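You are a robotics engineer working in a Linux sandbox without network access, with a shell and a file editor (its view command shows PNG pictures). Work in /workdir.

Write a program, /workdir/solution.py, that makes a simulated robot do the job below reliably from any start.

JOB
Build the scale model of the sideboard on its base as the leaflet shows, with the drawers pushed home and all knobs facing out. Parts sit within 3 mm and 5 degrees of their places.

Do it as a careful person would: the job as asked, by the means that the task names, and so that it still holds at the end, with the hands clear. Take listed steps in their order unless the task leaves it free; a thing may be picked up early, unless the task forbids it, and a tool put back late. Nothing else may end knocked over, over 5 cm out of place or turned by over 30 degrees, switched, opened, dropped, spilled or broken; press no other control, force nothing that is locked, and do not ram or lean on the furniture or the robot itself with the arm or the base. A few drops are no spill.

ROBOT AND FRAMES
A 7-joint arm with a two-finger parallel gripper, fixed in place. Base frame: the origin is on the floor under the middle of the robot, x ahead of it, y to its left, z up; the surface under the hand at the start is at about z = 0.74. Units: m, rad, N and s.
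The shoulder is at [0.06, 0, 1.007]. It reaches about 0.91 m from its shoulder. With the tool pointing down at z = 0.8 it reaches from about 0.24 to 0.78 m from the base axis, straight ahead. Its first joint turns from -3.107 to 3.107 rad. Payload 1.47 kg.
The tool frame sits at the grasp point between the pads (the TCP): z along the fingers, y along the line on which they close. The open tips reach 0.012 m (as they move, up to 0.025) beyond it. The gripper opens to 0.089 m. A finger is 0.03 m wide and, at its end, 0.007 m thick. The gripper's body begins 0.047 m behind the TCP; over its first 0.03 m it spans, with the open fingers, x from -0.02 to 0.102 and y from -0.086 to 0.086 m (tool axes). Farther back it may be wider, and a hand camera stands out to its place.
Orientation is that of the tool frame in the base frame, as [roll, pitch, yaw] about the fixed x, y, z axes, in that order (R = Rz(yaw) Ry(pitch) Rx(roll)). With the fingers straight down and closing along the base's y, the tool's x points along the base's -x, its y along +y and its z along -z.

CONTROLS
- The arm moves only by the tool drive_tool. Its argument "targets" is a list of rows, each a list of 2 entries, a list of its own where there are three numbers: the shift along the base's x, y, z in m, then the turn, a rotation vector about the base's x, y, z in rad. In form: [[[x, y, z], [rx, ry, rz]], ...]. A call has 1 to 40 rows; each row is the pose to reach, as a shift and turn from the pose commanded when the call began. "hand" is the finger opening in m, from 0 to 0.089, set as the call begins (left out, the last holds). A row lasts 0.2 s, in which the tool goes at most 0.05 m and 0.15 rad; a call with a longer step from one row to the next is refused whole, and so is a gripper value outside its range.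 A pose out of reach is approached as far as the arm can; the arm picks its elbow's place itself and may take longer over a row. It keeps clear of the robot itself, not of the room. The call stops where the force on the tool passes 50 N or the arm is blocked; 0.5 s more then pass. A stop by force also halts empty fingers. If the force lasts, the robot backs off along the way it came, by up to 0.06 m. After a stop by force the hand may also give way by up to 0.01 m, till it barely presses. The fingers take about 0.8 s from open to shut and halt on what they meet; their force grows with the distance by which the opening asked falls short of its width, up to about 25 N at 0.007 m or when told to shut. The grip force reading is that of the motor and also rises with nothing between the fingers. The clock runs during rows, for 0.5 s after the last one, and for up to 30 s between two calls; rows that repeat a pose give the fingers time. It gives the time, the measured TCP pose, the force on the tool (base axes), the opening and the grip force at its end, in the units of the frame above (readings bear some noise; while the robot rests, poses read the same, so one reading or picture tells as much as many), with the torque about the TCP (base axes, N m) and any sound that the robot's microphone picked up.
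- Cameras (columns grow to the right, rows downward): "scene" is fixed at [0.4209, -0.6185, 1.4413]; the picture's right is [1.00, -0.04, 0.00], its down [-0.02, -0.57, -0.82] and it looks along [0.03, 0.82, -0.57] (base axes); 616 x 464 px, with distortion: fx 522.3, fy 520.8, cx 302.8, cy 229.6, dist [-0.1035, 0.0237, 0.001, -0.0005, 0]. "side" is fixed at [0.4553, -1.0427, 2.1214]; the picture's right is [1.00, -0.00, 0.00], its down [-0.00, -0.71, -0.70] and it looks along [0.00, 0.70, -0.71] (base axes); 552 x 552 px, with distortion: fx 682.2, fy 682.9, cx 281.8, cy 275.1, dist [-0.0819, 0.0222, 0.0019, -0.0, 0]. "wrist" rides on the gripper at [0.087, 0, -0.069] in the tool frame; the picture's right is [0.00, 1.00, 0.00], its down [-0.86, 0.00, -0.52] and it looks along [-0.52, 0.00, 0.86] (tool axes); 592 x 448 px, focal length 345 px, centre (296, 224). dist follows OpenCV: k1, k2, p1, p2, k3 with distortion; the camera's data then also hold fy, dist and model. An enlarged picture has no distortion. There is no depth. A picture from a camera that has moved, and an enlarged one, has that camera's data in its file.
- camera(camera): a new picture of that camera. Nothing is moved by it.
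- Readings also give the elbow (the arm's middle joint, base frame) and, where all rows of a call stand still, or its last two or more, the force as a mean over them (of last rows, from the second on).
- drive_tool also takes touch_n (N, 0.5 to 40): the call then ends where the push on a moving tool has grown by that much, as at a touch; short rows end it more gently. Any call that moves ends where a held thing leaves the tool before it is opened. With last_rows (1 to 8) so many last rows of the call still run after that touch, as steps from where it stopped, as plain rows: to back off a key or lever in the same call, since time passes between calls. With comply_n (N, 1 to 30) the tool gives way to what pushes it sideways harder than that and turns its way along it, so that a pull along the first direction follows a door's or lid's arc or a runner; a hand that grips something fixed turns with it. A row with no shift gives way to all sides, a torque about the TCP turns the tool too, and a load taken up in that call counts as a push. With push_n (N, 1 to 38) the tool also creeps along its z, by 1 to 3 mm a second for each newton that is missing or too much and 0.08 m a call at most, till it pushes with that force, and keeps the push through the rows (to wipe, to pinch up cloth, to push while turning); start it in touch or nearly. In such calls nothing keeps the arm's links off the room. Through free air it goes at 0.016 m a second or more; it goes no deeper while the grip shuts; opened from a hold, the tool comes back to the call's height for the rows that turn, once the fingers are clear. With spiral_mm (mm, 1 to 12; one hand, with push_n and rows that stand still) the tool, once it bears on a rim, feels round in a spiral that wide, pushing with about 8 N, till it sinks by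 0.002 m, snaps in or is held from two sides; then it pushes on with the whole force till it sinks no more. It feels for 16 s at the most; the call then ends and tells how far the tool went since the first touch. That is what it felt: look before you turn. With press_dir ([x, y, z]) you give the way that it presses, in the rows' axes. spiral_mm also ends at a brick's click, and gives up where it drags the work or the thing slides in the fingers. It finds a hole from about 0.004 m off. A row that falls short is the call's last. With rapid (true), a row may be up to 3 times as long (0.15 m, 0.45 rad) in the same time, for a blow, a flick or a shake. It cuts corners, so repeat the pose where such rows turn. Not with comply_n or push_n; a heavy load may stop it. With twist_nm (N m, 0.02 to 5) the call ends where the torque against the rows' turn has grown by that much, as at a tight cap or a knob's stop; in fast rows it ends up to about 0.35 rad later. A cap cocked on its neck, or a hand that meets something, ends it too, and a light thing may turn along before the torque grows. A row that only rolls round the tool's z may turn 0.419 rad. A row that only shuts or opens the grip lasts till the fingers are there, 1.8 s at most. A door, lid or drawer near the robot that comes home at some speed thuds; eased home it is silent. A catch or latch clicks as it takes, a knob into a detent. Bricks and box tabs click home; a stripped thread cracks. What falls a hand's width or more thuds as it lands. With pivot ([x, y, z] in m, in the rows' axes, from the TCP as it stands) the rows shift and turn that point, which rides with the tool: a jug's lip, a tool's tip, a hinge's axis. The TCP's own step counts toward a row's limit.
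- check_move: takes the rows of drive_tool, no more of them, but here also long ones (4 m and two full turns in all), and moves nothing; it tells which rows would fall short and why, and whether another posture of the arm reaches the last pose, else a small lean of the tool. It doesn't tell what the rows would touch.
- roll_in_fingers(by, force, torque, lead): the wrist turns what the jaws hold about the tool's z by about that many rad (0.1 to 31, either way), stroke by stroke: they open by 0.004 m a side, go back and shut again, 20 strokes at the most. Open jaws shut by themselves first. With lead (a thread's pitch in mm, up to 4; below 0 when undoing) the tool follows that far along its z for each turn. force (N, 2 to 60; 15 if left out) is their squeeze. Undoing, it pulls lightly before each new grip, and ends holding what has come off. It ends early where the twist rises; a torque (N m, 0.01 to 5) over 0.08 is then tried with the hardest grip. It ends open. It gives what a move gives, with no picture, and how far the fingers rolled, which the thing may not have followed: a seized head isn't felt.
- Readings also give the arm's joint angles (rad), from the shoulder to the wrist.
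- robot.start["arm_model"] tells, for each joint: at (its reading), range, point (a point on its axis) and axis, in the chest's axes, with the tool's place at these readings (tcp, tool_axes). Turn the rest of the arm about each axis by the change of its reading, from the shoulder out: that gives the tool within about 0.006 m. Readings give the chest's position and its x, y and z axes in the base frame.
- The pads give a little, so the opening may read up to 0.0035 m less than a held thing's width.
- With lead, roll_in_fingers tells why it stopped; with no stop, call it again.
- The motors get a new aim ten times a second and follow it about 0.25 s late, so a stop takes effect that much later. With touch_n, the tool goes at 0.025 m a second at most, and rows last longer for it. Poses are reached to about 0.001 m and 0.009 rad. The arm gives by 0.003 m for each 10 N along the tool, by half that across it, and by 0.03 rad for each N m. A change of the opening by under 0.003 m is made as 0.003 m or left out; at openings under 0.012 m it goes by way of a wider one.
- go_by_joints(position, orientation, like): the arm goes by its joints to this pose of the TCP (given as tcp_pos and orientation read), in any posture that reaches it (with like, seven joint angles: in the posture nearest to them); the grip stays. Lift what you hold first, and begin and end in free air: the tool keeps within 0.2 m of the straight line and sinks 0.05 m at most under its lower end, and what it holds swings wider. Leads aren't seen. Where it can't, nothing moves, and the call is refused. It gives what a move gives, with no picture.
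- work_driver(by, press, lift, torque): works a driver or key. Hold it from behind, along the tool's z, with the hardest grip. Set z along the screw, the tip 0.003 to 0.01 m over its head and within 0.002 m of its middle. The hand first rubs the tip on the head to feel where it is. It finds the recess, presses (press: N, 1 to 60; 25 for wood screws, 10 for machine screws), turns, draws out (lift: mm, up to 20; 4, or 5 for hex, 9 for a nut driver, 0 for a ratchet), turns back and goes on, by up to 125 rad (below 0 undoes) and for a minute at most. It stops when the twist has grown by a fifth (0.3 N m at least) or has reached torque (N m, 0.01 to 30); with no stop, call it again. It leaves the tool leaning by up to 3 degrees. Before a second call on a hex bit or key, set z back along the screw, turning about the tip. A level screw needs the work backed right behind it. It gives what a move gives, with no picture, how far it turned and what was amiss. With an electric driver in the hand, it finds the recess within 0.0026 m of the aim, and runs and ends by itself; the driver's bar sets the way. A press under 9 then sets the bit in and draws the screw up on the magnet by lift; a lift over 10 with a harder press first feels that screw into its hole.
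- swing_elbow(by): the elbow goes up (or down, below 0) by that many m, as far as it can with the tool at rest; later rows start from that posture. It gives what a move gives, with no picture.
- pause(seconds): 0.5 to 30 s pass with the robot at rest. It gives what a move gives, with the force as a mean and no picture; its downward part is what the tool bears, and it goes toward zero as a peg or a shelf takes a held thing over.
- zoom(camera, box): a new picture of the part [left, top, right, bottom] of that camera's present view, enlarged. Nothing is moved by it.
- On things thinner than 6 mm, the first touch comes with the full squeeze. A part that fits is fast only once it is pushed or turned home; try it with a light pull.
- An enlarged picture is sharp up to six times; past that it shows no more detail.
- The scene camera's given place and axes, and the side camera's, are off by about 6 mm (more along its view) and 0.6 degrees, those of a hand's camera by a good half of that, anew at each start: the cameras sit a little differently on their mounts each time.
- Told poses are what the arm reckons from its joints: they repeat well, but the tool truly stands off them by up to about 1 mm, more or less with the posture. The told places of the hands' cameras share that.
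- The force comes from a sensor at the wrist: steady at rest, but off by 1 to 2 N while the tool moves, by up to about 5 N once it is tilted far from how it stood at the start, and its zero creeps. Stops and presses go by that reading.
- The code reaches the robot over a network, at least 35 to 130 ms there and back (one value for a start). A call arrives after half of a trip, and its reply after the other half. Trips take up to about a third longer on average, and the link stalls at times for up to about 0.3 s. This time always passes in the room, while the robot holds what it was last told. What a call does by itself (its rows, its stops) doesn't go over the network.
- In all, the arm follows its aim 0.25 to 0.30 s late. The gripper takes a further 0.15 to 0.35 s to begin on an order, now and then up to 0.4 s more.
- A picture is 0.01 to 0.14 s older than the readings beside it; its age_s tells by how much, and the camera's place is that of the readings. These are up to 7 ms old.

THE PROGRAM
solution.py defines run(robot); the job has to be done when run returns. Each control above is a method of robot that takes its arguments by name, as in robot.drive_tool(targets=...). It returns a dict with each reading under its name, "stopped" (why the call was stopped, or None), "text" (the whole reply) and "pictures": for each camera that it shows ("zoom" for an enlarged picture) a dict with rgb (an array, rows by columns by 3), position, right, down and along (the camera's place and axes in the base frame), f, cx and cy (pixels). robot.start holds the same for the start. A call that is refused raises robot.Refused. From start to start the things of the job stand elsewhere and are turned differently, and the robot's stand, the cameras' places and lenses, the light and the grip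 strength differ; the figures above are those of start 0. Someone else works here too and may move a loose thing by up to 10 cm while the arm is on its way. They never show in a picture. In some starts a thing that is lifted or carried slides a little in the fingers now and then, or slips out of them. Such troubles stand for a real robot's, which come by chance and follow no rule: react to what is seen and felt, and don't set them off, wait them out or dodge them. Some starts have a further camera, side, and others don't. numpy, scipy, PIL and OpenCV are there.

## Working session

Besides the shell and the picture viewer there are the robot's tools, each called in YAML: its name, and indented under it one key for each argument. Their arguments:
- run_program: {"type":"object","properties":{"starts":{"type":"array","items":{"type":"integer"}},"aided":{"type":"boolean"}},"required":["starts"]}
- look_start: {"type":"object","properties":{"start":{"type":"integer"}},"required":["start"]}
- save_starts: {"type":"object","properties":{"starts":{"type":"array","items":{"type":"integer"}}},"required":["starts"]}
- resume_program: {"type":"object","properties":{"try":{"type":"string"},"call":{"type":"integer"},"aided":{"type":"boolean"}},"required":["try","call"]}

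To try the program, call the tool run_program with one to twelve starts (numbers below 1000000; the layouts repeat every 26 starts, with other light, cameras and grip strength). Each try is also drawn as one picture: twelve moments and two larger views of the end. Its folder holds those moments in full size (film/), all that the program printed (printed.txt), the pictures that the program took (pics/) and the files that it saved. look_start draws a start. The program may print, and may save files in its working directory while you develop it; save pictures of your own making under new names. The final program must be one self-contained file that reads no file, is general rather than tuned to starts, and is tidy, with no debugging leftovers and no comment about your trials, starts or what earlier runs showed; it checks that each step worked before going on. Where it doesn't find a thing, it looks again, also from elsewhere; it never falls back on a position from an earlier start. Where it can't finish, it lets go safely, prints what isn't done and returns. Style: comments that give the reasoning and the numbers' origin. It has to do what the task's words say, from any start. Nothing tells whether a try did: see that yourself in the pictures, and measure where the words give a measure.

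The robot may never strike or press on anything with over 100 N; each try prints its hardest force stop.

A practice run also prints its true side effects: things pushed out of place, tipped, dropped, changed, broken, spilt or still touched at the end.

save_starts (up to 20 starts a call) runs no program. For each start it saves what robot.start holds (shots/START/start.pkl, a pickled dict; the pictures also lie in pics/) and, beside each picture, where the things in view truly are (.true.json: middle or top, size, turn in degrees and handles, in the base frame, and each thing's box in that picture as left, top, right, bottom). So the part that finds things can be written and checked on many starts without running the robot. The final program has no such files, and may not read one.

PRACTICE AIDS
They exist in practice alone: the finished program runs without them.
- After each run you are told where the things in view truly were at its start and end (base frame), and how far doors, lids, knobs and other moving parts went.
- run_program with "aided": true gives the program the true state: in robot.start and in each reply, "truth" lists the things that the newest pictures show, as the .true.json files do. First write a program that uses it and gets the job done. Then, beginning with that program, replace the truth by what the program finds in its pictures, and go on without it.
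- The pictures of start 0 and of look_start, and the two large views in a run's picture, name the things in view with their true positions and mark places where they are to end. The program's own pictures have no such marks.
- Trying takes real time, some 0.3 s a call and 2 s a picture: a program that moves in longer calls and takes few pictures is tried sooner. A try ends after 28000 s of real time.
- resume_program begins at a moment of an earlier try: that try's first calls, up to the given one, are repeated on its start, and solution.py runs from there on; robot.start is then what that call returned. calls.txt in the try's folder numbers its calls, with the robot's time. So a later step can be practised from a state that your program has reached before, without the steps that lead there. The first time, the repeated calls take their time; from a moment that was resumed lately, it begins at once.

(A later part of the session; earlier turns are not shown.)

```bash
cd /workdir; cat src/b_vision.py
```

```text
# ---------------------------------------------------------------------------- pictures

def edge_field(image):
    """Edge direction (as a doubled angle) times a strength that saturates at 1.

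    Gradients count relative to the brightness, so that shade and exposure matter little. Steps
    under about 3 % a pixel, such as wood grain and noise, stay weak.
    """
    image = cv2.GaussianBlur(image, (0, 0), 0.7)
    scale = 8 * (image.mean(2, keepdims=True) + 40)
    gx, gy = cv2.Sobel(image, cv2.CV_32F, 1, 0) / scale, cv2.Sobel(image, cv2.CV_32F, 0, 1) / scale
    xx, yy, xy = (gx * gx).mean(2), (gy * gy).mean(2), (gx * gy).mean(2)
    field = np.dstack([xx - yy, 2 * xy]) / (xx + yy + 0.03 ** 2)[..., None]
    return cv2.GaussianBlur(field.astype(np.float32), (0, 0), 0.6)


def doubled(normals):
    return np.stack([normals[..., 0] ** 2 - normals[..., 1] ** 2, 2 * normals[..., 0] * normals[..., 1]], axis=-1)


def told_camera(picture):
    frame = np.eye(4)
    frame[:3, :3] = Rotation.from_matrix(np.c_[picture["right"], picture["down"], picture["along"]]).as_matrix()
    frame[:3, 3] = 1000 * np.asarray(picture["position"])
    return frame


class Lens:
    """How the camera really sits, as a correction to its told pose; shared by all views."""

    def __init__(self):
        self.offset = np.eye(4)


class View:
    """One picture; robot holds the parts of the robot that may be in its way."""

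    def __init__(self, picture, lens, robot=Solids()):
        self.image = picture["rgb"].astype(np.float32)
        self.size = np.array(self.image.shape[1::-1])
        self.focal, self.centre = picture["f"], np.array([picture["cx"], picture["cy"]])
        self.told, self.lens, self.robot = told_camera(picture), lens, robot

    @property
    def camera(self):
        return self.told @ self.lens.offset

    def pixels(self, seen):
        """Array coordinates of points that are given in the camera's frame."""
        return seen[..., :2] / np.maximum(seen[..., 2:], 1.0) * self.focal + self.centre - 0.5

    def shows(self, points, blockers):
        seen = apply(inverse(self.camera), points)
        pixels = self.pixels(seen)
        shown = (seen[:, 2] > 10) & (pixels > 3).all(1) & (pixels < self.size - 4).all(1)
        shown[shown] = ~(blockers + self.robot).hide(points[shown], self.camera[:3, 3])
        return shown

    def colours(self, points):
        where = self.pixels(apply(inverse(self.camera), points)).astype(np.float32)
        return cv2.remap(self.image, where[None], None, cv2.INTER_LINEAR)[0]

    def edges(self, shape, frame, blockers):
        """The shape's edge points that show: their places on it, normals in the picture, weights."""
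        to_camera = inverse(self.camera) @ frame
        towards = inverse(to_camera)[:3, 3] - shape.points
        towards /= np.linalg.norm(towards, axis=1, keepdims=True)
        facing = np.einsum("nkj,nj->nk", shape.normals, towards)
        use = (facing.max(1) > 0.03) & (np.abs((towards * shape.tangents).sum(1)) < 0.985)
        outside = shape.points + 0.25 * shape.normals.sum(1)
        use[use] = self.shows(apply(frame, outside[use]), blockers + shape.solids.at(frame))
        normals, facing = shape.normals[use], facing[use]
        # A chamfer has two edges. The one that shows best is the outline, or else the one
        # beside the face that looks up less, since the light comes from above.
        lit = normals @ frame[2, :3]
        outline = facing.min(1) < 0
        darker = np.where(np.abs(lit[:, 0] - lit[:, 1]) > 0.3, lit.argmin(1), facing.argmin(1))
        on_face = np.where(outline, np.where(facing.sum(1) > 0, facing.argmin(1), facing.argmax(1)), darker)
        points = shape.points[use] - shape.chamfers[use, None] * normals[np.arange(len(normals)), 1 - on_face]
        along = self.pixels(apply(to_camera, points + shape.tangents[use])) - self.pixels(apply(to_camera, points))
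        along /= np.linalg.norm(along, axis=1, keepdims=True) + 1e-9
        return points, along[:, ::-1] * (1, -1), shape.weights[use]

    def crossings(self, seen, normals, reach):
        """The four strongest picture edges within reach (mm) of each point, along its normal."""
        pixels = self.pixels(seen)
        span = max(reach * self.focal / np.median(seen[:, 2]), 3.0)
        step = max(span / 12, 0.5)
        offsets = step * np.arange(-round(span / step) - 2, round(span / step) + 3)
        image = cv2.GaussianBlur(self.image, (0, 0), max(0.6, 0.7 * step))
        across = pixels[:, None] + offsets[:, None] * normals[:, None]
        sideways = max(1.5, step) * (normals[:, ::-1] * (1, -1))[:, None]
        profile = sum(cv2.remap(image, (across + k * sideways).astype(np.float32), None, cv2.INTER_LINEAR,
                                borderMode=cv2.BORDER_REPLICATE) for k in (-1, 0, 1)) / 3
        slope = np.sqrt(((profile[:, 2:] - profile[:, :-2]) ** 2).mean(2)) * max(1.0, 1 / step)
        before, here, after = slope[:, :-2], slope[:, 1:-1], slope[:, 2:]
        strength = np.where((here > before) & (here >= after), here / (profile[:, 2:-2].mean(2) + 40), 0)
        vertex = offsets[2:-2] + step * 0.5 * (before - after) / np.minimum(before - 2 * here + after, -1e-6)
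        best = np.argsort(-strength, axis=1)[:, :4]
        strength = np.take_along_axis(strength, best, 1)
        strength = np.where(strength > 0.03, strength ** 2 / (strength ** 2 + 0.08 ** 2), 0)
        return (pixels * normals).sum(1, keepdims=True) + np.take_along_axis(vertex, best, 1), strength

    def plan(self, ground, size, height):
        """The picture laid out on a level plane; ground maps the plan's pixels to the robot's x, y."""
        columns, rows = np.meshgrid(np.arange(size[0]), np.arange(size[1]))
        points = np.dstack([np.dstack([columns, rows, np.ones_like(rows)]) @ ground.T, np.full(rows.shape, height)])
        where = self.pixels(apply(inverse(self.camera), points)).astype(np.float32)
        free = np.ones(self.image.shape[:2], np.uint8)
        for corners in self.robot.grown(3.0).corners():
            seen = apply(inverse(self.camera), corners)
            if seen[:, 2].min() > 10:
                cv2.fillConvexPoly(free, cv2.convexHull(self.pixels(seen).astype(np.int32)), 0)
        valid = cv2.erode(cv2.remap(free, where, None, cv2.INTER_NEAREST), np.ones((5, 5)))
        return cv2.remap(self.image, where, None, cv2.INTER_LINEAR), valid


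class Camera:
    """One of the cameras. The fixed ones distort, except in enlarged pictures, so they always enlarge."""

    def __init__(self, robot, name):
        self.robot, self.name, self.lens = robot, name, Lens()
        self.whole = View(robot.start["pictures"][name], self.lens)

    def picture(self, frame, points, margin):
        """A picture from the told pose, enlarged as far as it holds the points with a margin (mm)."""
        whole = self.whole
        low, high = np.zeros(2), whole.size
        seen = apply(inverse(frame @ self.lens.offset), np.reshape(points, (-1, 3)))
        seen = seen[seen[:, 2] > 20]
        if len(seen):
            pixels, rim = whole.pixels(seen), margin * whole.focal / seen[:, 2:]
            low, high = np.clip([(pixels - rim).min(0), (pixels + rim).max(0)], 0, whole.size)
        zoom = np.clip((whole.size / np.maximum(high - low, 1)).min(), 1.0, 6.0)
        if zoom < 1.1 and self.name == "wrist":
            return self.robot.camera(camera=self.name)["pictures"][self.name]
        half = whole.size / max(zoom, 1.1) / 2
        middle = np.clip((low + high) / 2, half, whole.size - half)
        box = np.r_[middle - half, middle + half].round().astype(int).tolist()
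        return self.robot.zoom(camera=self.name, box=box)["pictures"]["zoom"]


# ---------------------------------------------------------------------------- fitting shapes

class Fit:
    """A fitted pose; score is the share of the shown edges that the pictures bear out."""

    def __init__(self, frame, score=0.0, shown=0.0):
        self.frame, self.score, self.shown = frame, score, shown

    @property
    def evidence(self):
        """Borne edges count for the fit and missed ones against it; chance bears out up to half."""
        return self.shown * (self.score - 0.55)


def leeway(x, y, z, about_x, about_y, about_z):
    """Spreads of a pose in mm and degrees, as a vector in mm and radians."""
    return np.r_[x, y, z, np.radians([about_x, about_y, about_z])]


def refine(views, shape, start, spread, blockers, pivot=None, reaches=(2.0, 1.0, 0.6), calibrate=False):
    """Moves the shape until its edges lie on those in the pictures.

    spread is how far it may be from start, along and about the axes of pivot (the robot's axes
    at the shape's origin by default). With calibrate, the camera's seat is fitted as well.
    """
    pivot = pose(start[:3, 3]) if pivot is None else pivot
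    seat = leeway(5, 5, 5, 0.6, 0.6, 0.6) if calibrate else np.full(6, 1e-6)
    prior = np.diag(1 / np.r_[spread, seat] ** 2)
    lens, first_seat = views[0].lens, views[0].lens.offset
    change, frame = np.zeros(12), start
    for reach in reaches:
        found = []
        for view in views:
            points, normals, weights = view.edges(shape, frame, blockers)
            if len(points) > 3:
                seen = apply(inverse(view.camera) @ frame, points)
                found.append((view, points, normals, weights, *view.crossings(seen, normals, reach)))
        if not found:
            return Fit(start)
        for width in reach * np.array([0.6, 0.5, 0.4, 0.3, 0.25]):
            normal, right, borne, shown = prior.copy(), -prior @ change, 0.0, 0.0
            for view, points, normals, weights, places, strengths in found:
                seen = apply(inverse(view.camera) @ frame, points)
                pixel = seen[:, 2:] / view.focal
                misses = (places - (view.pixels(seen) * normals).sum(1, keepdims=True)) * pixel
                trust = strengths / (1 + (misses / np.maximum(width, 0.7 * pixel)) ** 2) ** 2
                pick = np.arange(len(points)), trust.argmax(1)
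                # Errors along one edge are alike, so each point is given a generous 0.3 mm.
                weight = weights * trust[pick] / (0.3 ** 2 + pixel[:, 0] ** 2)
                slope = np.c_[normals, -(normals * seen[:, :2]).sum(1) / seen[:, 2]]
                pivoted = slope @ (inverse(view.camera) @ pivot)[:3, :3]
                lever = apply(inverse(pivot) @ frame, points) - change[:3]
                rows = np.c_[pivoted, np.cross(lever, pivoted), -slope, -np.cross(seen, slope)]
                normal += rows.T @ (weight[:, None] * rows)
                right += rows.T @ (weight * misses[pick])
                hit = (np.abs(misses) < np.maximum(0.4, pixel)) * np.minimum(1.0, 2 * strengths)
                borne, shown = borne + weights @ hit.max(1), shown + weights.sum()
            change += np.linalg.solve(normal, right)
            frame = pivot @ pose(change[:3], change[3:6]) @ inverse(pivot) @ start
            if calibrate:
                lens.offset = first_seat @ pose(change[6:9], change[9:])
    return Fit(frame, borne / shown, shown)


def search(views, shape, start, spans, blockers, pivot=None, step=1.0, keep=3):
    """Tries a grid of poses within spans of start (as in refine) and gives the best distinct ones."""
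    pivot = pose(start[:3, 3]) if pivot is None else pivot
    to_pivot = inverse(pivot) @ start
    seen = [(view, *view.edges(shape, start, blockers)) for view in views]
    seen = [entry for entry in seen if len(entry[1]) > 3]
    if not seen:
        return []
    lever = np.linalg.norm(apply(to_pivot, np.concatenate([entry[1] for entry in seen])), axis=1)
    steps = np.r_[[step] * 3, [1.5 * step / np.percentile(lever, 85)] * 3]
    grids = [s * np.arange(-int(span / s), int(span / s) + 1) for span, s in zip(spans, steps)]
    shifts = np.array(list(itertools.product(*grids[:3])))
    turns = np.array(list(itertools.product(*grids[3:])))
    scores = np.zeros((len(turns), len(shifts)))
    for view, *edges in seen:
        points, normals, weights = (column[::len(edges[0]) // 250 + 1] for column in edges)
        to_camera = inverse(view.camera) @ pivot
        points = apply(to_pivot, points)
        shrink = min(1.0, 1.3 / step * np.median(apply(to_camera, points)[:, 2]) / view.focal)
        field = edge_field(cv2.resize(view.image, None, fx=shrink, fy=shrink, interpolation=cv2.INTER_AREA))
        wanted = doubled(normals) * weights[:, None]
        for k, turn in enumerate(turns):
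            moved = apply(to_camera @ pose(turn=turn), points) + (shifts @ to_camera[:3, :3].T)[:, None]
            where = ((view.pixels(moved) + 0.5) * shrink - 0.5).astype(np.float32)
            scores[k] += np.einsum("snk,nk->s", cv2.remap(field, where, None, cv2.INTER_LINEAR), wanted)
    best = []
    for index in np.argsort(-scores, axis=None)[:300]:
        change = np.r_[shifts[index % len(shifts)], turns[index // len(shifts)]]
        if len(best) < keep and all(np.abs((change - other) / steps).max() > 2.5 for other in best):
            best.append(change)
    return [pivot @ pose(change[:3], change[3:]) @ to_pivot for change in best]


def locate(views, shape, start, spans, spread, blockers, pivot=None, step=1.0):
    """Search, then refine; gives the fit that the pictures bear out best."""
    guesses = search(views, shape, start, spans, blockers, pivot, step)
    fits = [refine(views, shape, guess, spread, blockers, pivot, (2 * step, 1.0, 0.6)) for guess in guesses]
    return max(fits, key=lambda fit: fit.score, default=Fit(start))


class Strays:
    """The edges in a set of views that none of the known things accounts for."""

    def __init__(self, views, middle, known):
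        self.views, self.fields, self.scales, self.known = views, [], [], solids_of(known)
        for view in views:
            # At 1.5 mm a pixel, a board's two faces still have an edge each.
            scale = min(1.0, np.linalg.norm(middle - view.camera[:3, 3]) / view.focal / 1.5)
            field = edge_field(cv2.resize(view.image, None, fx=scale, fy=scale, interpolation=cv2.INTER_AREA))
            explained = np.zeros(field.shape[:2], np.uint8)
            for thing in known:
                points = view.edges(thing.shape, thing.frame, self.known)[0]
                for pixel in (view.pixels(apply(inverse(view.camera) @ thing.frame, points)) + 0.5) * scale:
                    cv2.circle(explained, pixel.astype(int).tolist(), 2, 1, -1)
            self.fields.append(field * (explained == 0)[..., None])
            self.scales.append(scale)

    def sample(self, points, blur):
        """For each view: its camera's axes, the points as it sees them, and the edge field there."""
        for view, field, scale in zip(self.views, self.fields, self.scales):
            seen = apply(inverse(view.camera), points)
            where = ((view.pixels(seen) + 0.5) * scale - 0.5).astype(np.float32)
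            blurred = cv2.GaussianBlur(field, (0, 0), blur)
            yield view.camera[:3, :3], seen, cv2.remap(blurred, where, None, cv2.INTER_LINEAR)

    def lines(self, points, count):
        """Those of the points that most surely lie on an edge, and its direction at each.

        An edge in a picture puts the true one in a plane through the camera. On a true edge the
        planes of all views share one direction.
        """
        spread = 0.0
        for axes, seen, value in self.sample(points, 0.5):
            angle = np.arctan2(value[..., 1], value[..., 0]) / 2
            normals = np.dstack([np.cos(angle), np.sin(angle)])
            planes = np.dstack([normals, -(normals * seen[..., :2]).sum(2) / seen[..., 2]]) @ axes.T
            weights = np.linalg.norm(value, axis=2) / (planes ** 2).sum(2)
            spread = spread + np.einsum("mn,mni,mnj->mnij", weights, planes, planes)
        spread, points = spread.reshape(-1, 3, 3), points.reshape(-1, 3)
        strong = np.argsort(-np.trace(spread, axis1=1, axis2=2))[:10 * count]
        strong = strong[~self.known.grown(1.0).contain(points[strong])]
        sizes, directions = np.linalg.eigh(spread[strong])
        best = np.argsort(sizes @ (10, -2, -1))[:count]
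        return points[strong[best]], directions[best, :, 0]

    def support(self, shape, turns, shifts, blur):
        """How well a box lies on them at each pose. It needs edges that run two ways, in several views."""
        sample = np.linspace(0, len(shape.points) - 1, 64).astype(int)
        axes, total = turns.as_matrix().transpose(0, 2, 1), 0.0
        for camera, seen, value in self.sample(shape.points[sample] @ axes + shifts[:, None], blur):
            ahead = shape.tangents[sample] @ axes @ camera
            along = ahead[..., :2] - seen[..., :2] * ahead[..., 2:] / seen[..., 2:]
            total = total - (value * doubled(along)).sum(2) / ((along ** 2).sum(2) + 0.05)
        ways = np.sqrt(np.maximum(total, 0) ** 2 @ shape.tangents[sample])
        return ways.sum(1) ** 2 - (ways ** 2).sum(1)

    def poses(self, shape, low, high, allowed):
        """Likely poses of a box that lies any way round between the corners low and high.

        Each first guess has one of its edges on a found line. The better ones climb by small changes.
        """
        random = np.random.default_rng(0)
        points, directions = self.lines(random.uniform(low, high, (800, 1000, 3)), 3000)
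        found, edge = random.integers(len(points), size=60000), random.integers(len(shape.points), size=60000)
        tangents, directions = shape.tangents[edge], directions[found]
        between = np.cross(tangents, directions)
        between *= (np.arccos((tangents * directions).sum(1)) / np.linalg.norm(between, axis=1))[:, None]
        about_line = directions * random.uniform(0, 2 * np.pi, (len(found), 1))
        turns = Rotation.from_rotvec(about_line) * Rotation.from_rotvec(between)
        shifts = points[found] - turns.apply(shape.points[edge])
        for keep, brood, blur, step in ((1500, 1, 2.0, 0), (300, 20, 1.6, 5), (100, 60, 1.2, 4),
                                        (40, 100, 0.8, 3), (40, 100, 0.6, 1.5)):
            parents = np.repeat(np.arange(len(shifts)), brood)
            # Steps come in all sizes, and the first child of each parent is its copy.
            size = step * random.uniform(size=(len(parents), 1)) * (np.arange(len(parents)) % brood > 0)[:, None]
            turns = turns[parents] * Rotation.from_rotvec(size * random.normal(0, 0.025, (len(parents), 3)))
            shifts = shifts[parents] + size * random.normal(size=(len(parents), 3))
            scores = np.concatenate([self.support(shape, turns[k:k + 6000], shifts[k:k + 6000], blur)
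                                     for k in range(0, len(shifts), 6000)]).reshape(-1, brood)
            fittest, chosen = brood * np.arange(len(scores)) + scores.argmax(1), []
            for k in fittest[np.argsort(-scores.max(1))]:
                crowd = (np.linalg.norm(shifts[chosen] - shifts[k], axis=1) < 8).sum()
                if crowd <= keep // 100 and allowed(pose(shifts[k], turns[int(k)].as_rotvec())):
                    chosen.append(k)
                    if len(chosen) == keep:
                        break
            if not chosen:
                return []
            turns, shifts = turns[chosen], shifts[chosen]
        return [pose(shift, turn) for shift, turn in zip(shifts, turns.as_rotvec())]


class Plan:
    """A rectangle of the bench in which shapes are looked for at any place and heading."""

    PIXEL = 2.0

    def __init__(self, views, frame, xs, ys):
        self.views, self.frame, self.fields = views, frame, {}
        self.size = (int((xs[1] - xs[0]) / self.PIXEL), int((ys[1] - ys[0]) / self.PIXEL))
        self.ground = np.c_[self.PIXEL * frame[:2, :2], apply(frame, (xs[0], ys[0], 0))[:2]]

    def field(self, height):
        """Edges at this height agree between the views; those at other heights smear out."""
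        if height not in self.fields:
            plans = [view.plan(self.ground, self.size, height) for view in self.views]
            total = sum(edge_field(image) * valid[..., None] for image, valid in plans)
            count = np.maximum(sum(valid for _, valid in plans), 1)[..., None]
            self.fields[height] = cv2.GaussianBlur((total / count).astype(np.float32), (0, 0), 0.8)
        return self.fields[height]

    def candidates(self, shape, rest, count, headings=360):
        """The likeliest poses of the shape when it rests as in rest, by the edges of its top faces."""
        points, tangents = apply(rest, shape.points), shape.tangents @ rest[:3, :3].T
        above = apply(rest, shape.points + 0.25 * shape.normals.sum(1))
        top = ((shape.normals @ rest[2, :3]).max(1) > 0.4) & (np.abs(tangents[:, 2]) < 0.2)
        top &= ~shape.solids.at(rest).hide(above, above + 500 * Z) & (points[:, 2] > TABLE + 2)
        levels = []
        while top.any() and len(levels) < 2:
            level = max((top & (np.abs(points[:, 2] - z) < 5.5) for z in np.unique(points[top, 2].round())), key=np.sum)
            if not levels or level.sum() > 0.3 * levels[0].sum():
                levels.append(level)
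            top &= ~level
        radius = np.linalg.norm(points[:, :2], axis=1).max()
        half = int(radius / self.PIXEL) + 2
        best, best_heading = np.full(self.size[::-1], -1.0), np.zeros(self.size[::-1])
        for angle in np.linspace(0, headings, int(np.radians(headings) * radius / 4.0), endpoint=False):
            turn, score = spin(Z, angle)[:2, :2], 0.0
            for level in levels:
                kernel = np.zeros((2 * half + 1, 2 * half + 1, 2), np.float32)
                cells = np.round(points[level, :2] @ turn.T / self.PIXEL).astype(int) + half
                np.add.at(kernel, (cells[:, 1], cells[:, 0]), -doubled(tangents[level, :2] @ turn.T))
                field = self.field(round(np.median(points[level, 2])))
                score = score + sum(cv2.filter2D(field[..., k], -1, kernel[..., k], borderType=cv2.BORDER_CONSTANT)
                                    for k in (0, 1))
            best_heading[score > best] = angle
            best = np.maximum(best, score)
        peaks = np.argwhere((best == cv2.dilate(best, np.ones((7, 7)))) & (best > 0))
        peaks = sorted(peaks, key=lambda peak: -best[tuple(peak)])[:count]
        offset = heading(self.frame[:3, 0])
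        return [pose((*self.ground @ (column, row, 1), 0)) @ spin(Z, offset + best_heading[row, column]) @ rest
                for row, column in peaks]
```

```bash
cd /workdir; cat src/d_kit.py
```

```text
# ---------------------------------------------------------------------------- the kit
# Sizes were measured in rectified close-ups of the hand camera. Each part has the model's
# axes, as it stands in the model, and its origin in the middle of its main body.

UPRIGHT, FACE_UP = np.eye(4), spin(X, -90)


class Handle:
    """Where a part can be pinched: the fingers come from up to the point and close along the axis.

    depths are how far the tips may pass the point, the best first. Handles with a cost of 2 or
    more are for parts that have fallen over. A board that lies can be raised by a handle with a
    lever, which is the length from there to the opposite edge.
    """

    def __init__(self, point, up, axis, width, depths, cost=0.0, rolls=(0,), lever=0.0, steepest=60):
        self.point, self.up, self.axis, self.width = np.array(point, float), up, axis, width
        self.depths, self.cost, self.rolls, self.lever = depths, cost, rolls, lever
        self.pitches = [pitch for pitch in (0, -8, 8, -18, 18, -30, 30, -45, 45, -60, 60) if abs(pitch) <= steepest]


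class Grasp:
    """The tool's pose in the part's frame. It is pitched about the closing axis, and rolled off it."""

    PAD = np.array([(x, 0, -z) for x in np.linspace(-15, 15, 11) for z in range(38)])

    def __init__(self, handle, turn, depth, flip, pitch, roll):
        up, closing = handle.up, flip * handle.axis
        square = np.eye(4)
        square[:3, :3] = np.c_[np.cross(closing, -up), closing, -up]
        square = square @ spin(Y, pitch)
        tool = square @ spin(X, roll)
        # The patch of the pad that lies on the part is centred under the handle's point.
        pad = apply(tool, self.PAD)
        heights = pad @ up - (pad @ up).min()
        patch = pad[heights <= depth].mean(0)
        self.depth = depth + handle.width / 2 * abs(np.sin(np.radians(roll)))
        tip = handle.point - patch + up * (patch @ up - (pad @ up).min() - self.depth)
        behind = pose(-tip_reach(handle.width) * Z)
        self.tool = turn @ shifted(tool, tip) @ behind
        # A thin part turns to lie flat between the pads; a wide one mostly stays as it was met.
        self.flat = turn @ shifted(square, tip) @ behind
        self.closed = self.flat if handle.width < 20 else self.tool
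        self.point, self.up = apply(turn, handle.point), turn[:3, :3] @ up
        self.lever = handle.lever * (not roll)
        # 6 mm a side clears the error of a located part, and 3.5 mm frees one that is let go.
        self.width, self.opening = handle.width, min(handle.width + 12, WIDEST)
        self.release = np.clip(handle.width + 7, 12.0, WIDEST)
        # 12 mm under the width gives the full squeeze, and keeps the tips off the bench if they miss.
        self.squeeze = handle.width - 12 if handle.width > 24 else 0.0
        self.cost = handle.cost + handle.depths.index(depth) + abs(pitch) / 20 + abs(roll) / 4


class Kind:
    """A sort of part. alike lists the axes about which half a turn leaves it the same.

    size is that of its main body. Between two moves it may be set on the bench, turned as in rests.
    """

    def __init__(self, name, shape, size, alike, handles, rests=()):
        self.name, self.shape, self.size, self.handles, self.rests = name, shape, np.array(size), handles, rests
        self.alike = [np.eye(4)] + [spin(axis, 180) for axis in alike]
        self.body = Shape([block(*size)])

    def grasps(self):
        """All ways to pinch it, the plainest first."""
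        grasps = [Grasp(handle, *choice) for handle in self.handles for choice in itertools.product(
            self.alike, handle.depths, (-1, 1), handle.pitches, handle.rolls)]
        distinct = {tuple(grasp.tool.round(2).ravel()): grasp for grasp in reversed(grasps)}.values()
        free = [grasp for grasp in distinct
                if hand(max(grasp.opening - 2, grasp.width + 1)).at(grasp.tool).gap(self.shape.solids) > 0]
        return sorted(free, key=lambda grasp: grasp.cost)

    def nearest(self, frame, other):
        """The pose, among those that look the same as frame, that is turned least from other."""
        return min((frame @ turn for turn in self.alike), key=lambda option: angle_between(option, other))

    def mistakes(self):
        """The turns after which its body has nearly the same outline, but the part is another way round."""
        turns = []
        for vector in Rotation.create_group("O").as_rotvec():
            turn = pose(turn=vector)
            if (np.abs(np.abs(turn[:3, :3]) @ self.size - self.size).max() < 21
                    and all(angle_between(self.nearest(turn, other), other) > 1 for other in turns)):
                turns.append(turn)
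        return turns


def wall_kind(name, sides):
    """An upright, 10 x 80 x 90 with 7 mm tenons; grooves and a shelf ledge on the given sides."""
    blocks = [block(10, 65, 90), block((-1.7 if -1 in sides else -5, 1.7), 75, 90)]
    blocks += [block((5 * s, 9 * s), 64, (-7, -3), 0.4) for s in sides]
    handles = [Handle((0, 0, 45), Z, X, 10, (22,)), Handle((0, 0, 45), Z, Y, 80, (22,), 2)]
    for end in (-1, 1):
        blocks += [block(10, (37.5 * end, 40 * end), 90), block(6, (14 * end, 28 * end), 104, 1.2, 0.2)]
        blocks += [block((5 * s, 9 * s), (29 * end, 32 * end), (-3, 0), 0.4) for s in sides]
        handles += [Handle((12 * end, 0, 45), Z, Y, 80, (26,), 2), Handle((0, 40 * end, 25), end * Y, X, 10, (22,), 2)]
        handles += [Handle((5 * end, 0, z), end * X, Y, 80, (8,), 2) for z in (0, 30)]
    # Where the open hand has no room, a lying upright is fetched by its ledge, or else by a tenon.
    handles += [Handle((9, 0, -5), X, Z, 4, (3.2,), 3, steepest=8)]
    # On its ledge it lies with its top down by 4.8 degrees.
    rests = [spin(Y, 94.8), spin(X, 90)]
    if len(sides) == 1:
        handles += [Handle((-3, y, z), -X, Y, 14, (6.5,), 5, steepest=0) for y in (-21, 21) for z in (-61.5, 61.5)]
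        rests += [spin(Y, -90), spin(X, -90)]
    rests.sort(key=lambda rest: abs(rest[2, 1]))
    return Kind(name, Shape(blocks), (10, 80, 90), [Z] * (len(sides) - 1), handles, rests)


def shelf_kind(name, length):
    # On the tray the tips pass below the shelf. At the end of its reach the hand can lean out by 10 degrees: then the
    # inner finger nearly meets the tray's floor, 20 mm down, and the outer one is still too deep to ride over the edge.
    handles = [Handle((x, 0, 3), Z, Y, 56, depths, 1.5 * (x > 0), {-roll, roll}) for x in (0, length / 2 - 18)
               for roll, depths in ((0, (10, 4.7)), (4, (10,)), (7, (9,)), (10, (8,)))]
    handles += [Handle((0, 0, 3), Z, X, length, (4.7,), 2)] * (length < WIDEST)
    return Kind(name, Shape([block(length, 56, 6, 0.8)]), (length, 56, 6), (X, Y, Z), handles, [UPRIGHT])


def board_handles(length, middles):
    """A board's handles on its upper edge, and others on all edges for when it has fallen."""
    handles = [Handle((x, 0, 44.5), Z, Y, 4, (16, 6), 0, (0, -4, 4), 89) for x in middles]
    handles += [Handle((0, 0, -44.5), -Z, Y, 4, (16, 6), 2, lever=89)]
    for side in (-1, 1):
        handles += [Handle((x * (length / 2 - 10), 0, 44.5 * side), side * Z, Y, 4, (16, 6), 2) for x in (-1, 1)]
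        handles += [Handle((side * length / 2, 0, z), side * X, Y, 4, (16, 6), 2, lever=length) for z in (-28, 0, 28)]
        # Where no finger gets under it, it is carried by two opposite edges to a rack's rim.
        for axis, width in ((X, length), (Z, 89))[length > WIDEST:]:
            for depth, cost, steepest in ((8, 2, 18), (3.2, 3, 0)):
                handles.append(Handle((0, 2 * side, 0), side * Y, axis, width, (depth,), cost + (width == WIDEST),
                                      steepest=steepest))
    return handles


def board_kind(name, length):
    return Kind(name, Shape([block(length, 4, 89, 0.8)]), (length, 4, 89), (X, Y, Z), board_handles(length, [0]))


WALL_X = np.array([-174.0, -72.0, 0.0, 72.0, 174.0])
BAY_X = (WALL_X[1:] + WALL_X[:-1]) / 2
END, DIVIDER = wall_kind("end", (1,)), wall_kind("divider", (-1, 1))
WIDE_SHELF, NARROW_SHELF = shelf_kind("wide shelf", 91), shelf_kind("narrow shelf", 61)
WIDE_BOARD, NARROW_BOARD = board_kind("wide backboard", 98), board_kind("narrow backboard", 68)
# A door is taken beside its knob; it has five dark slats on both faces.
DOOR = Kind("door", Shape([block(98, 4, 89, 0.8), block(7.5, (-10, -4), (34.5, 40.5))],
                          marks=[block((x - 3.8, x + 3.8), 4.3, 62, 0.0) for x in range(-30, 31, 15)]), (98, 4, 89), (),
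            board_handles(98, [-23, 23]) + [Handle((0, -10, 37.5), -Y, X, 7.5, (7,), 2)])
BOARDS = WIDE_BOARD, NARROW_BOARD, DOOR
# Only the front, above the knob, can be held while a drawer goes in. The other handles fetch it.
DRAWER = Kind("drawer", Shape([block(61, (-36, -31), 41, 0.6), block(9.5, (-46, -36), 9.5, None),
                               block((-29, -26), (-31, 36), (-20.5, 15.5)), block((26, 29), (-31, 36), (-20.5, 15.5)),
                               block(52, (33, 36), (-20.5, 15.5)), block(52, (-31, 33), (-20.5, -17.5))]),
              (59, 72, 39), (),
              [Handle((0, -33.5, 20.5), Z, Y, 5, (12,)), Handle((0, 12, 15.5), Z, X, 58, (25,), 0.5),
               Handle((-27.5, 0, 15.5), Z, X, 3, (15,), 1), Handle((27.5, 0, 15.5), Z, X, 3, (15,), 1),
               Handle((0, 34.5, 15.5), Z, Y, 3, (15,), 1), Handle((0, 12, -20.5), -Z, X, 58, (25,), 2),
               Handle((0, -36, 0), -Y, X, 61, (14,), 2), Handle((0, 36, 0), Y, X, 58, (25,), 2),
               Handle((-29, 0, 0), -X, Y, 72, (20,), 2), Handle((29, 0, 0), X, Y, 72, (20,), 2),
               # At the end of the arm's reach it is pinched across its nearest rim.
               Handle((0, -33.5, 20.5), Z, X, 61, (18,), 2), Handle((0, 28, 15.5), Z, X, 58, (18,), 2),
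               Handle((-22, 0, 15.5), Z, Y, 72, (14,), 2), Handle((22, 0, 15.5), Z, Y, 72, (14,), 2)],
              [UPRIGHT, FACE_UP])
# No finger fits between the two planks, so the second one is held by its upper 6 mm only.
PLANK = Kind("top plank", Shape([block(370, 41.6, 11)], [block((x - 3.25, x + 3.25), 14.5, (-5.5, 2)) for x in WALL_X]),
             (370, 41.6, 11), (Z,),
             [Handle((0, 0, 5.5), Z, Y, 41.6, (9,)), Handle((0, 0, 5.5), Z, Y, 41.6, (6,), 1, steepest=18),
              Handle((0, 0, -5.5), -Z, Y, 41.6, (9,), 2), Handle((0, 20.8, 0), Y, Z, 11, (22,), 2),
              # Fallen onto the model, it is taken beside the middle divider.
              Handle((24, 0, 5.5), Z, Y, 41.6, (9, 6), 2, (0, -10, 10), steepest=18)], [UPRIGHT])

BASE_TOP = TABLE + 32.0
BASE = Shape([block(364, 80, (-11, 0)), block(320, 106, (-32, -17), None)],
             [block((x - 3.25, x + 3.25), (13.75 * s, 28.25 * s), (-8, 0)) for x in WALL_X for s in (-1, 1)])


class Place:
    """Where a part of a kind belongs, and the straight way on which it gets there.

    stroke is the length of that way from where the part first could touch the model. A part
    may be let go short of home by one of the given lengths, to be pushed the rest of the way.
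    """

    def __init__(self, kind, frame, way, stroke, shorts=(0.0,), holder=None, bare=False):
        self.kind, self.frame, self.way, self.stroke = kind, frame, way, stroke
        self.shorts, self.holder = shorts, holder
        # How far short of it a touch may come. On the bare bench any touch will do; a board's height
        # in the hand is only known to 1.5 mm, but nothing can stop it that near home.
        self.slack = np.inf if bare else 2.7 if kind in BOARDS else 1.2
        # What it costs to get on from here, if the part is only set down to be taken anew.
        self.cost = 0.0
        # A drawer is carried above its floor, by about half of its 2 mm of room under the ledges.
        self.lift = 1.2 * Z * (abs(way @ Z) < 0.5)

    def at(self, frame):
        return Place(self.kind, frame @ self.frame, frame[:3, :3] @ self.way, self.stroke, self.shorts)

    def proud(self, frame, points):
        """How far short of home these points of a part at this pose are."""
        return (apply(self.frame, points) - apply(self.kind.nearest(frame, self.frame), points)) @ self.way

    def contains(self, frame):
        """Whether the middle of a part at this pose is on the way in."""
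        offset = (frame - self.frame)[:3, 3]
        return np.linalg.norm(np.cross(offset, self.way)) < 5 and abs(offset @ self.way) < self.stroke + 2

    def holds(self, frame):
        """Whether a part at this pose is on the way in and the right way round, though perhaps not home."""
        return self.contains(frame) and angle_between(self.kind.nearest(frame, self.frame), self.frame) < 8


# The leaflet's steps 2 to 8; the base of step 1 is already on its jig. Walls sink by their
# 7 mm tenons, shelves rest on ledges 42 mm up, and the backboards stop the drawers.
BAYS = [(BAY_X[k], WIDE_SHELF, WIDE_BOARD) for k in (0, 3)] + [(BAY_X[k], NARROW_SHELF, NARROW_BOARD) for k in (1, 2)]
STEPS = [
    [Place(END, pose((WALL_X[k], 0, 45)) @ spin(Z, turn), -Z, 7) for k, turn in ((4, 180), (0, 0))],
    [Place(DIVIDER, pose((x, 0, 45)), -Z, 7) for x in WALL_X[3:0:-1]],
    [Place(shelf, pose((x, 0, 45)), -Z, 48) for x, shelf, _ in BAYS],
    [Place(board, pose((x, 35, 44.5)), -Z, 90) for x, _, board in BAYS],
    [Place(DRAWER, pose((BAY_X[k], -3, z + 20.5)), Y, 73, (0, 12)) for k, z in ((1, 0), (2, 0), (1, 48))],
    [Place(DOOR, pose((BAY_X[k], -35, 44.5)), -Z, 90) for k in (0, 3)],
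    [Place(PLANK, pose((0, y, 95.5)), -Z, 7, np.arange(0, 8.6, 0.5)) for y in (21, -21)],
]


class Holder:
    """A rack or tray with its origin on the bench top; each spot may hold one of its kinds.

    sideways tells which kinds also fit a spot when turned over, and by which turns.
    """

    def __init__(self, name, blocks, spots, kinds, outlines, slot=None, sideways=()):
        slots = [block(*(np.add(spot[k], (-slot[k] / 2, slot[k] / 2)) for k in (0, 1)), (8, blocks[0][1][2]))
                 for spot in spots if slot]
        self.name, self.shape, self.kinds = name, Shape(blocks, slots, spacing=4.0), kinds
        self.spots, self.sideways = [pose(spot) for spot in spots], dict(sideways)
        self.members = [(Shape(blocks, spacing=5.0), np.eye(4)), *zip(outlines, self.spots)]
        self.full = Shape.joined(self.members)


# Parts stand 8 mm above the bench in the racks' slots; the shelves lie on two rails.
WALL_RACK = Holder("rack of uprights", [block(222, 100, (0, 24.5))], [(46 * k, 0, 60) for k in range(-2, 3)],
                   [END] * 2 + [DIVIDER] * 3, [Shape([block(10, 80, 90)], spacing=5.0)] * 5, (12, 84),
                   {PLANK: [spin(Y, 90)]})
BOARD_RACK = Holder("rack of boards", [block(116, 218, (0, 25))], [(0, 38 * k - 95, 52.5) for k in range(6)],
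                    [DOOR, NARROW_BOARD, WIDE_BOARD] * 2,
                    [Shape([block(length, 4, 89, 0.8)], spacing=5.0) for length in (98, 98, 68, 68, 98, 98)],
                    (102, 4.8), {kind: [spin(Y, 90)] + [spin(Y, -90)] * (kind is DOOR) for kind in BOARDS})
TRAY = Holder("tray", [block(208, 132, (0, 4), None), block(210, (-66, -30), (4, 18)), block(210, (30, 66), (4, 18))],
              [(x, y, 21) for x in (-47, 62) for y in (-48, 48)], [WIDE_SHELF, NARROW_SHELF] * 2,
              [WIDE_SHELF.shape] * 2 + [NARROW_SHELF.shape] * 2)
# The leaflet leans back by 30 degrees from its lower edge; the second box is its prop.
LEAFLET = Shape.joined([(Shape([block(422, (0, 3), (2, 304))], spacing=8.0), spin(X, -30))])
LEAFLET.solids += Solids.of([block(422, (60, 170), (0, 100))])
```

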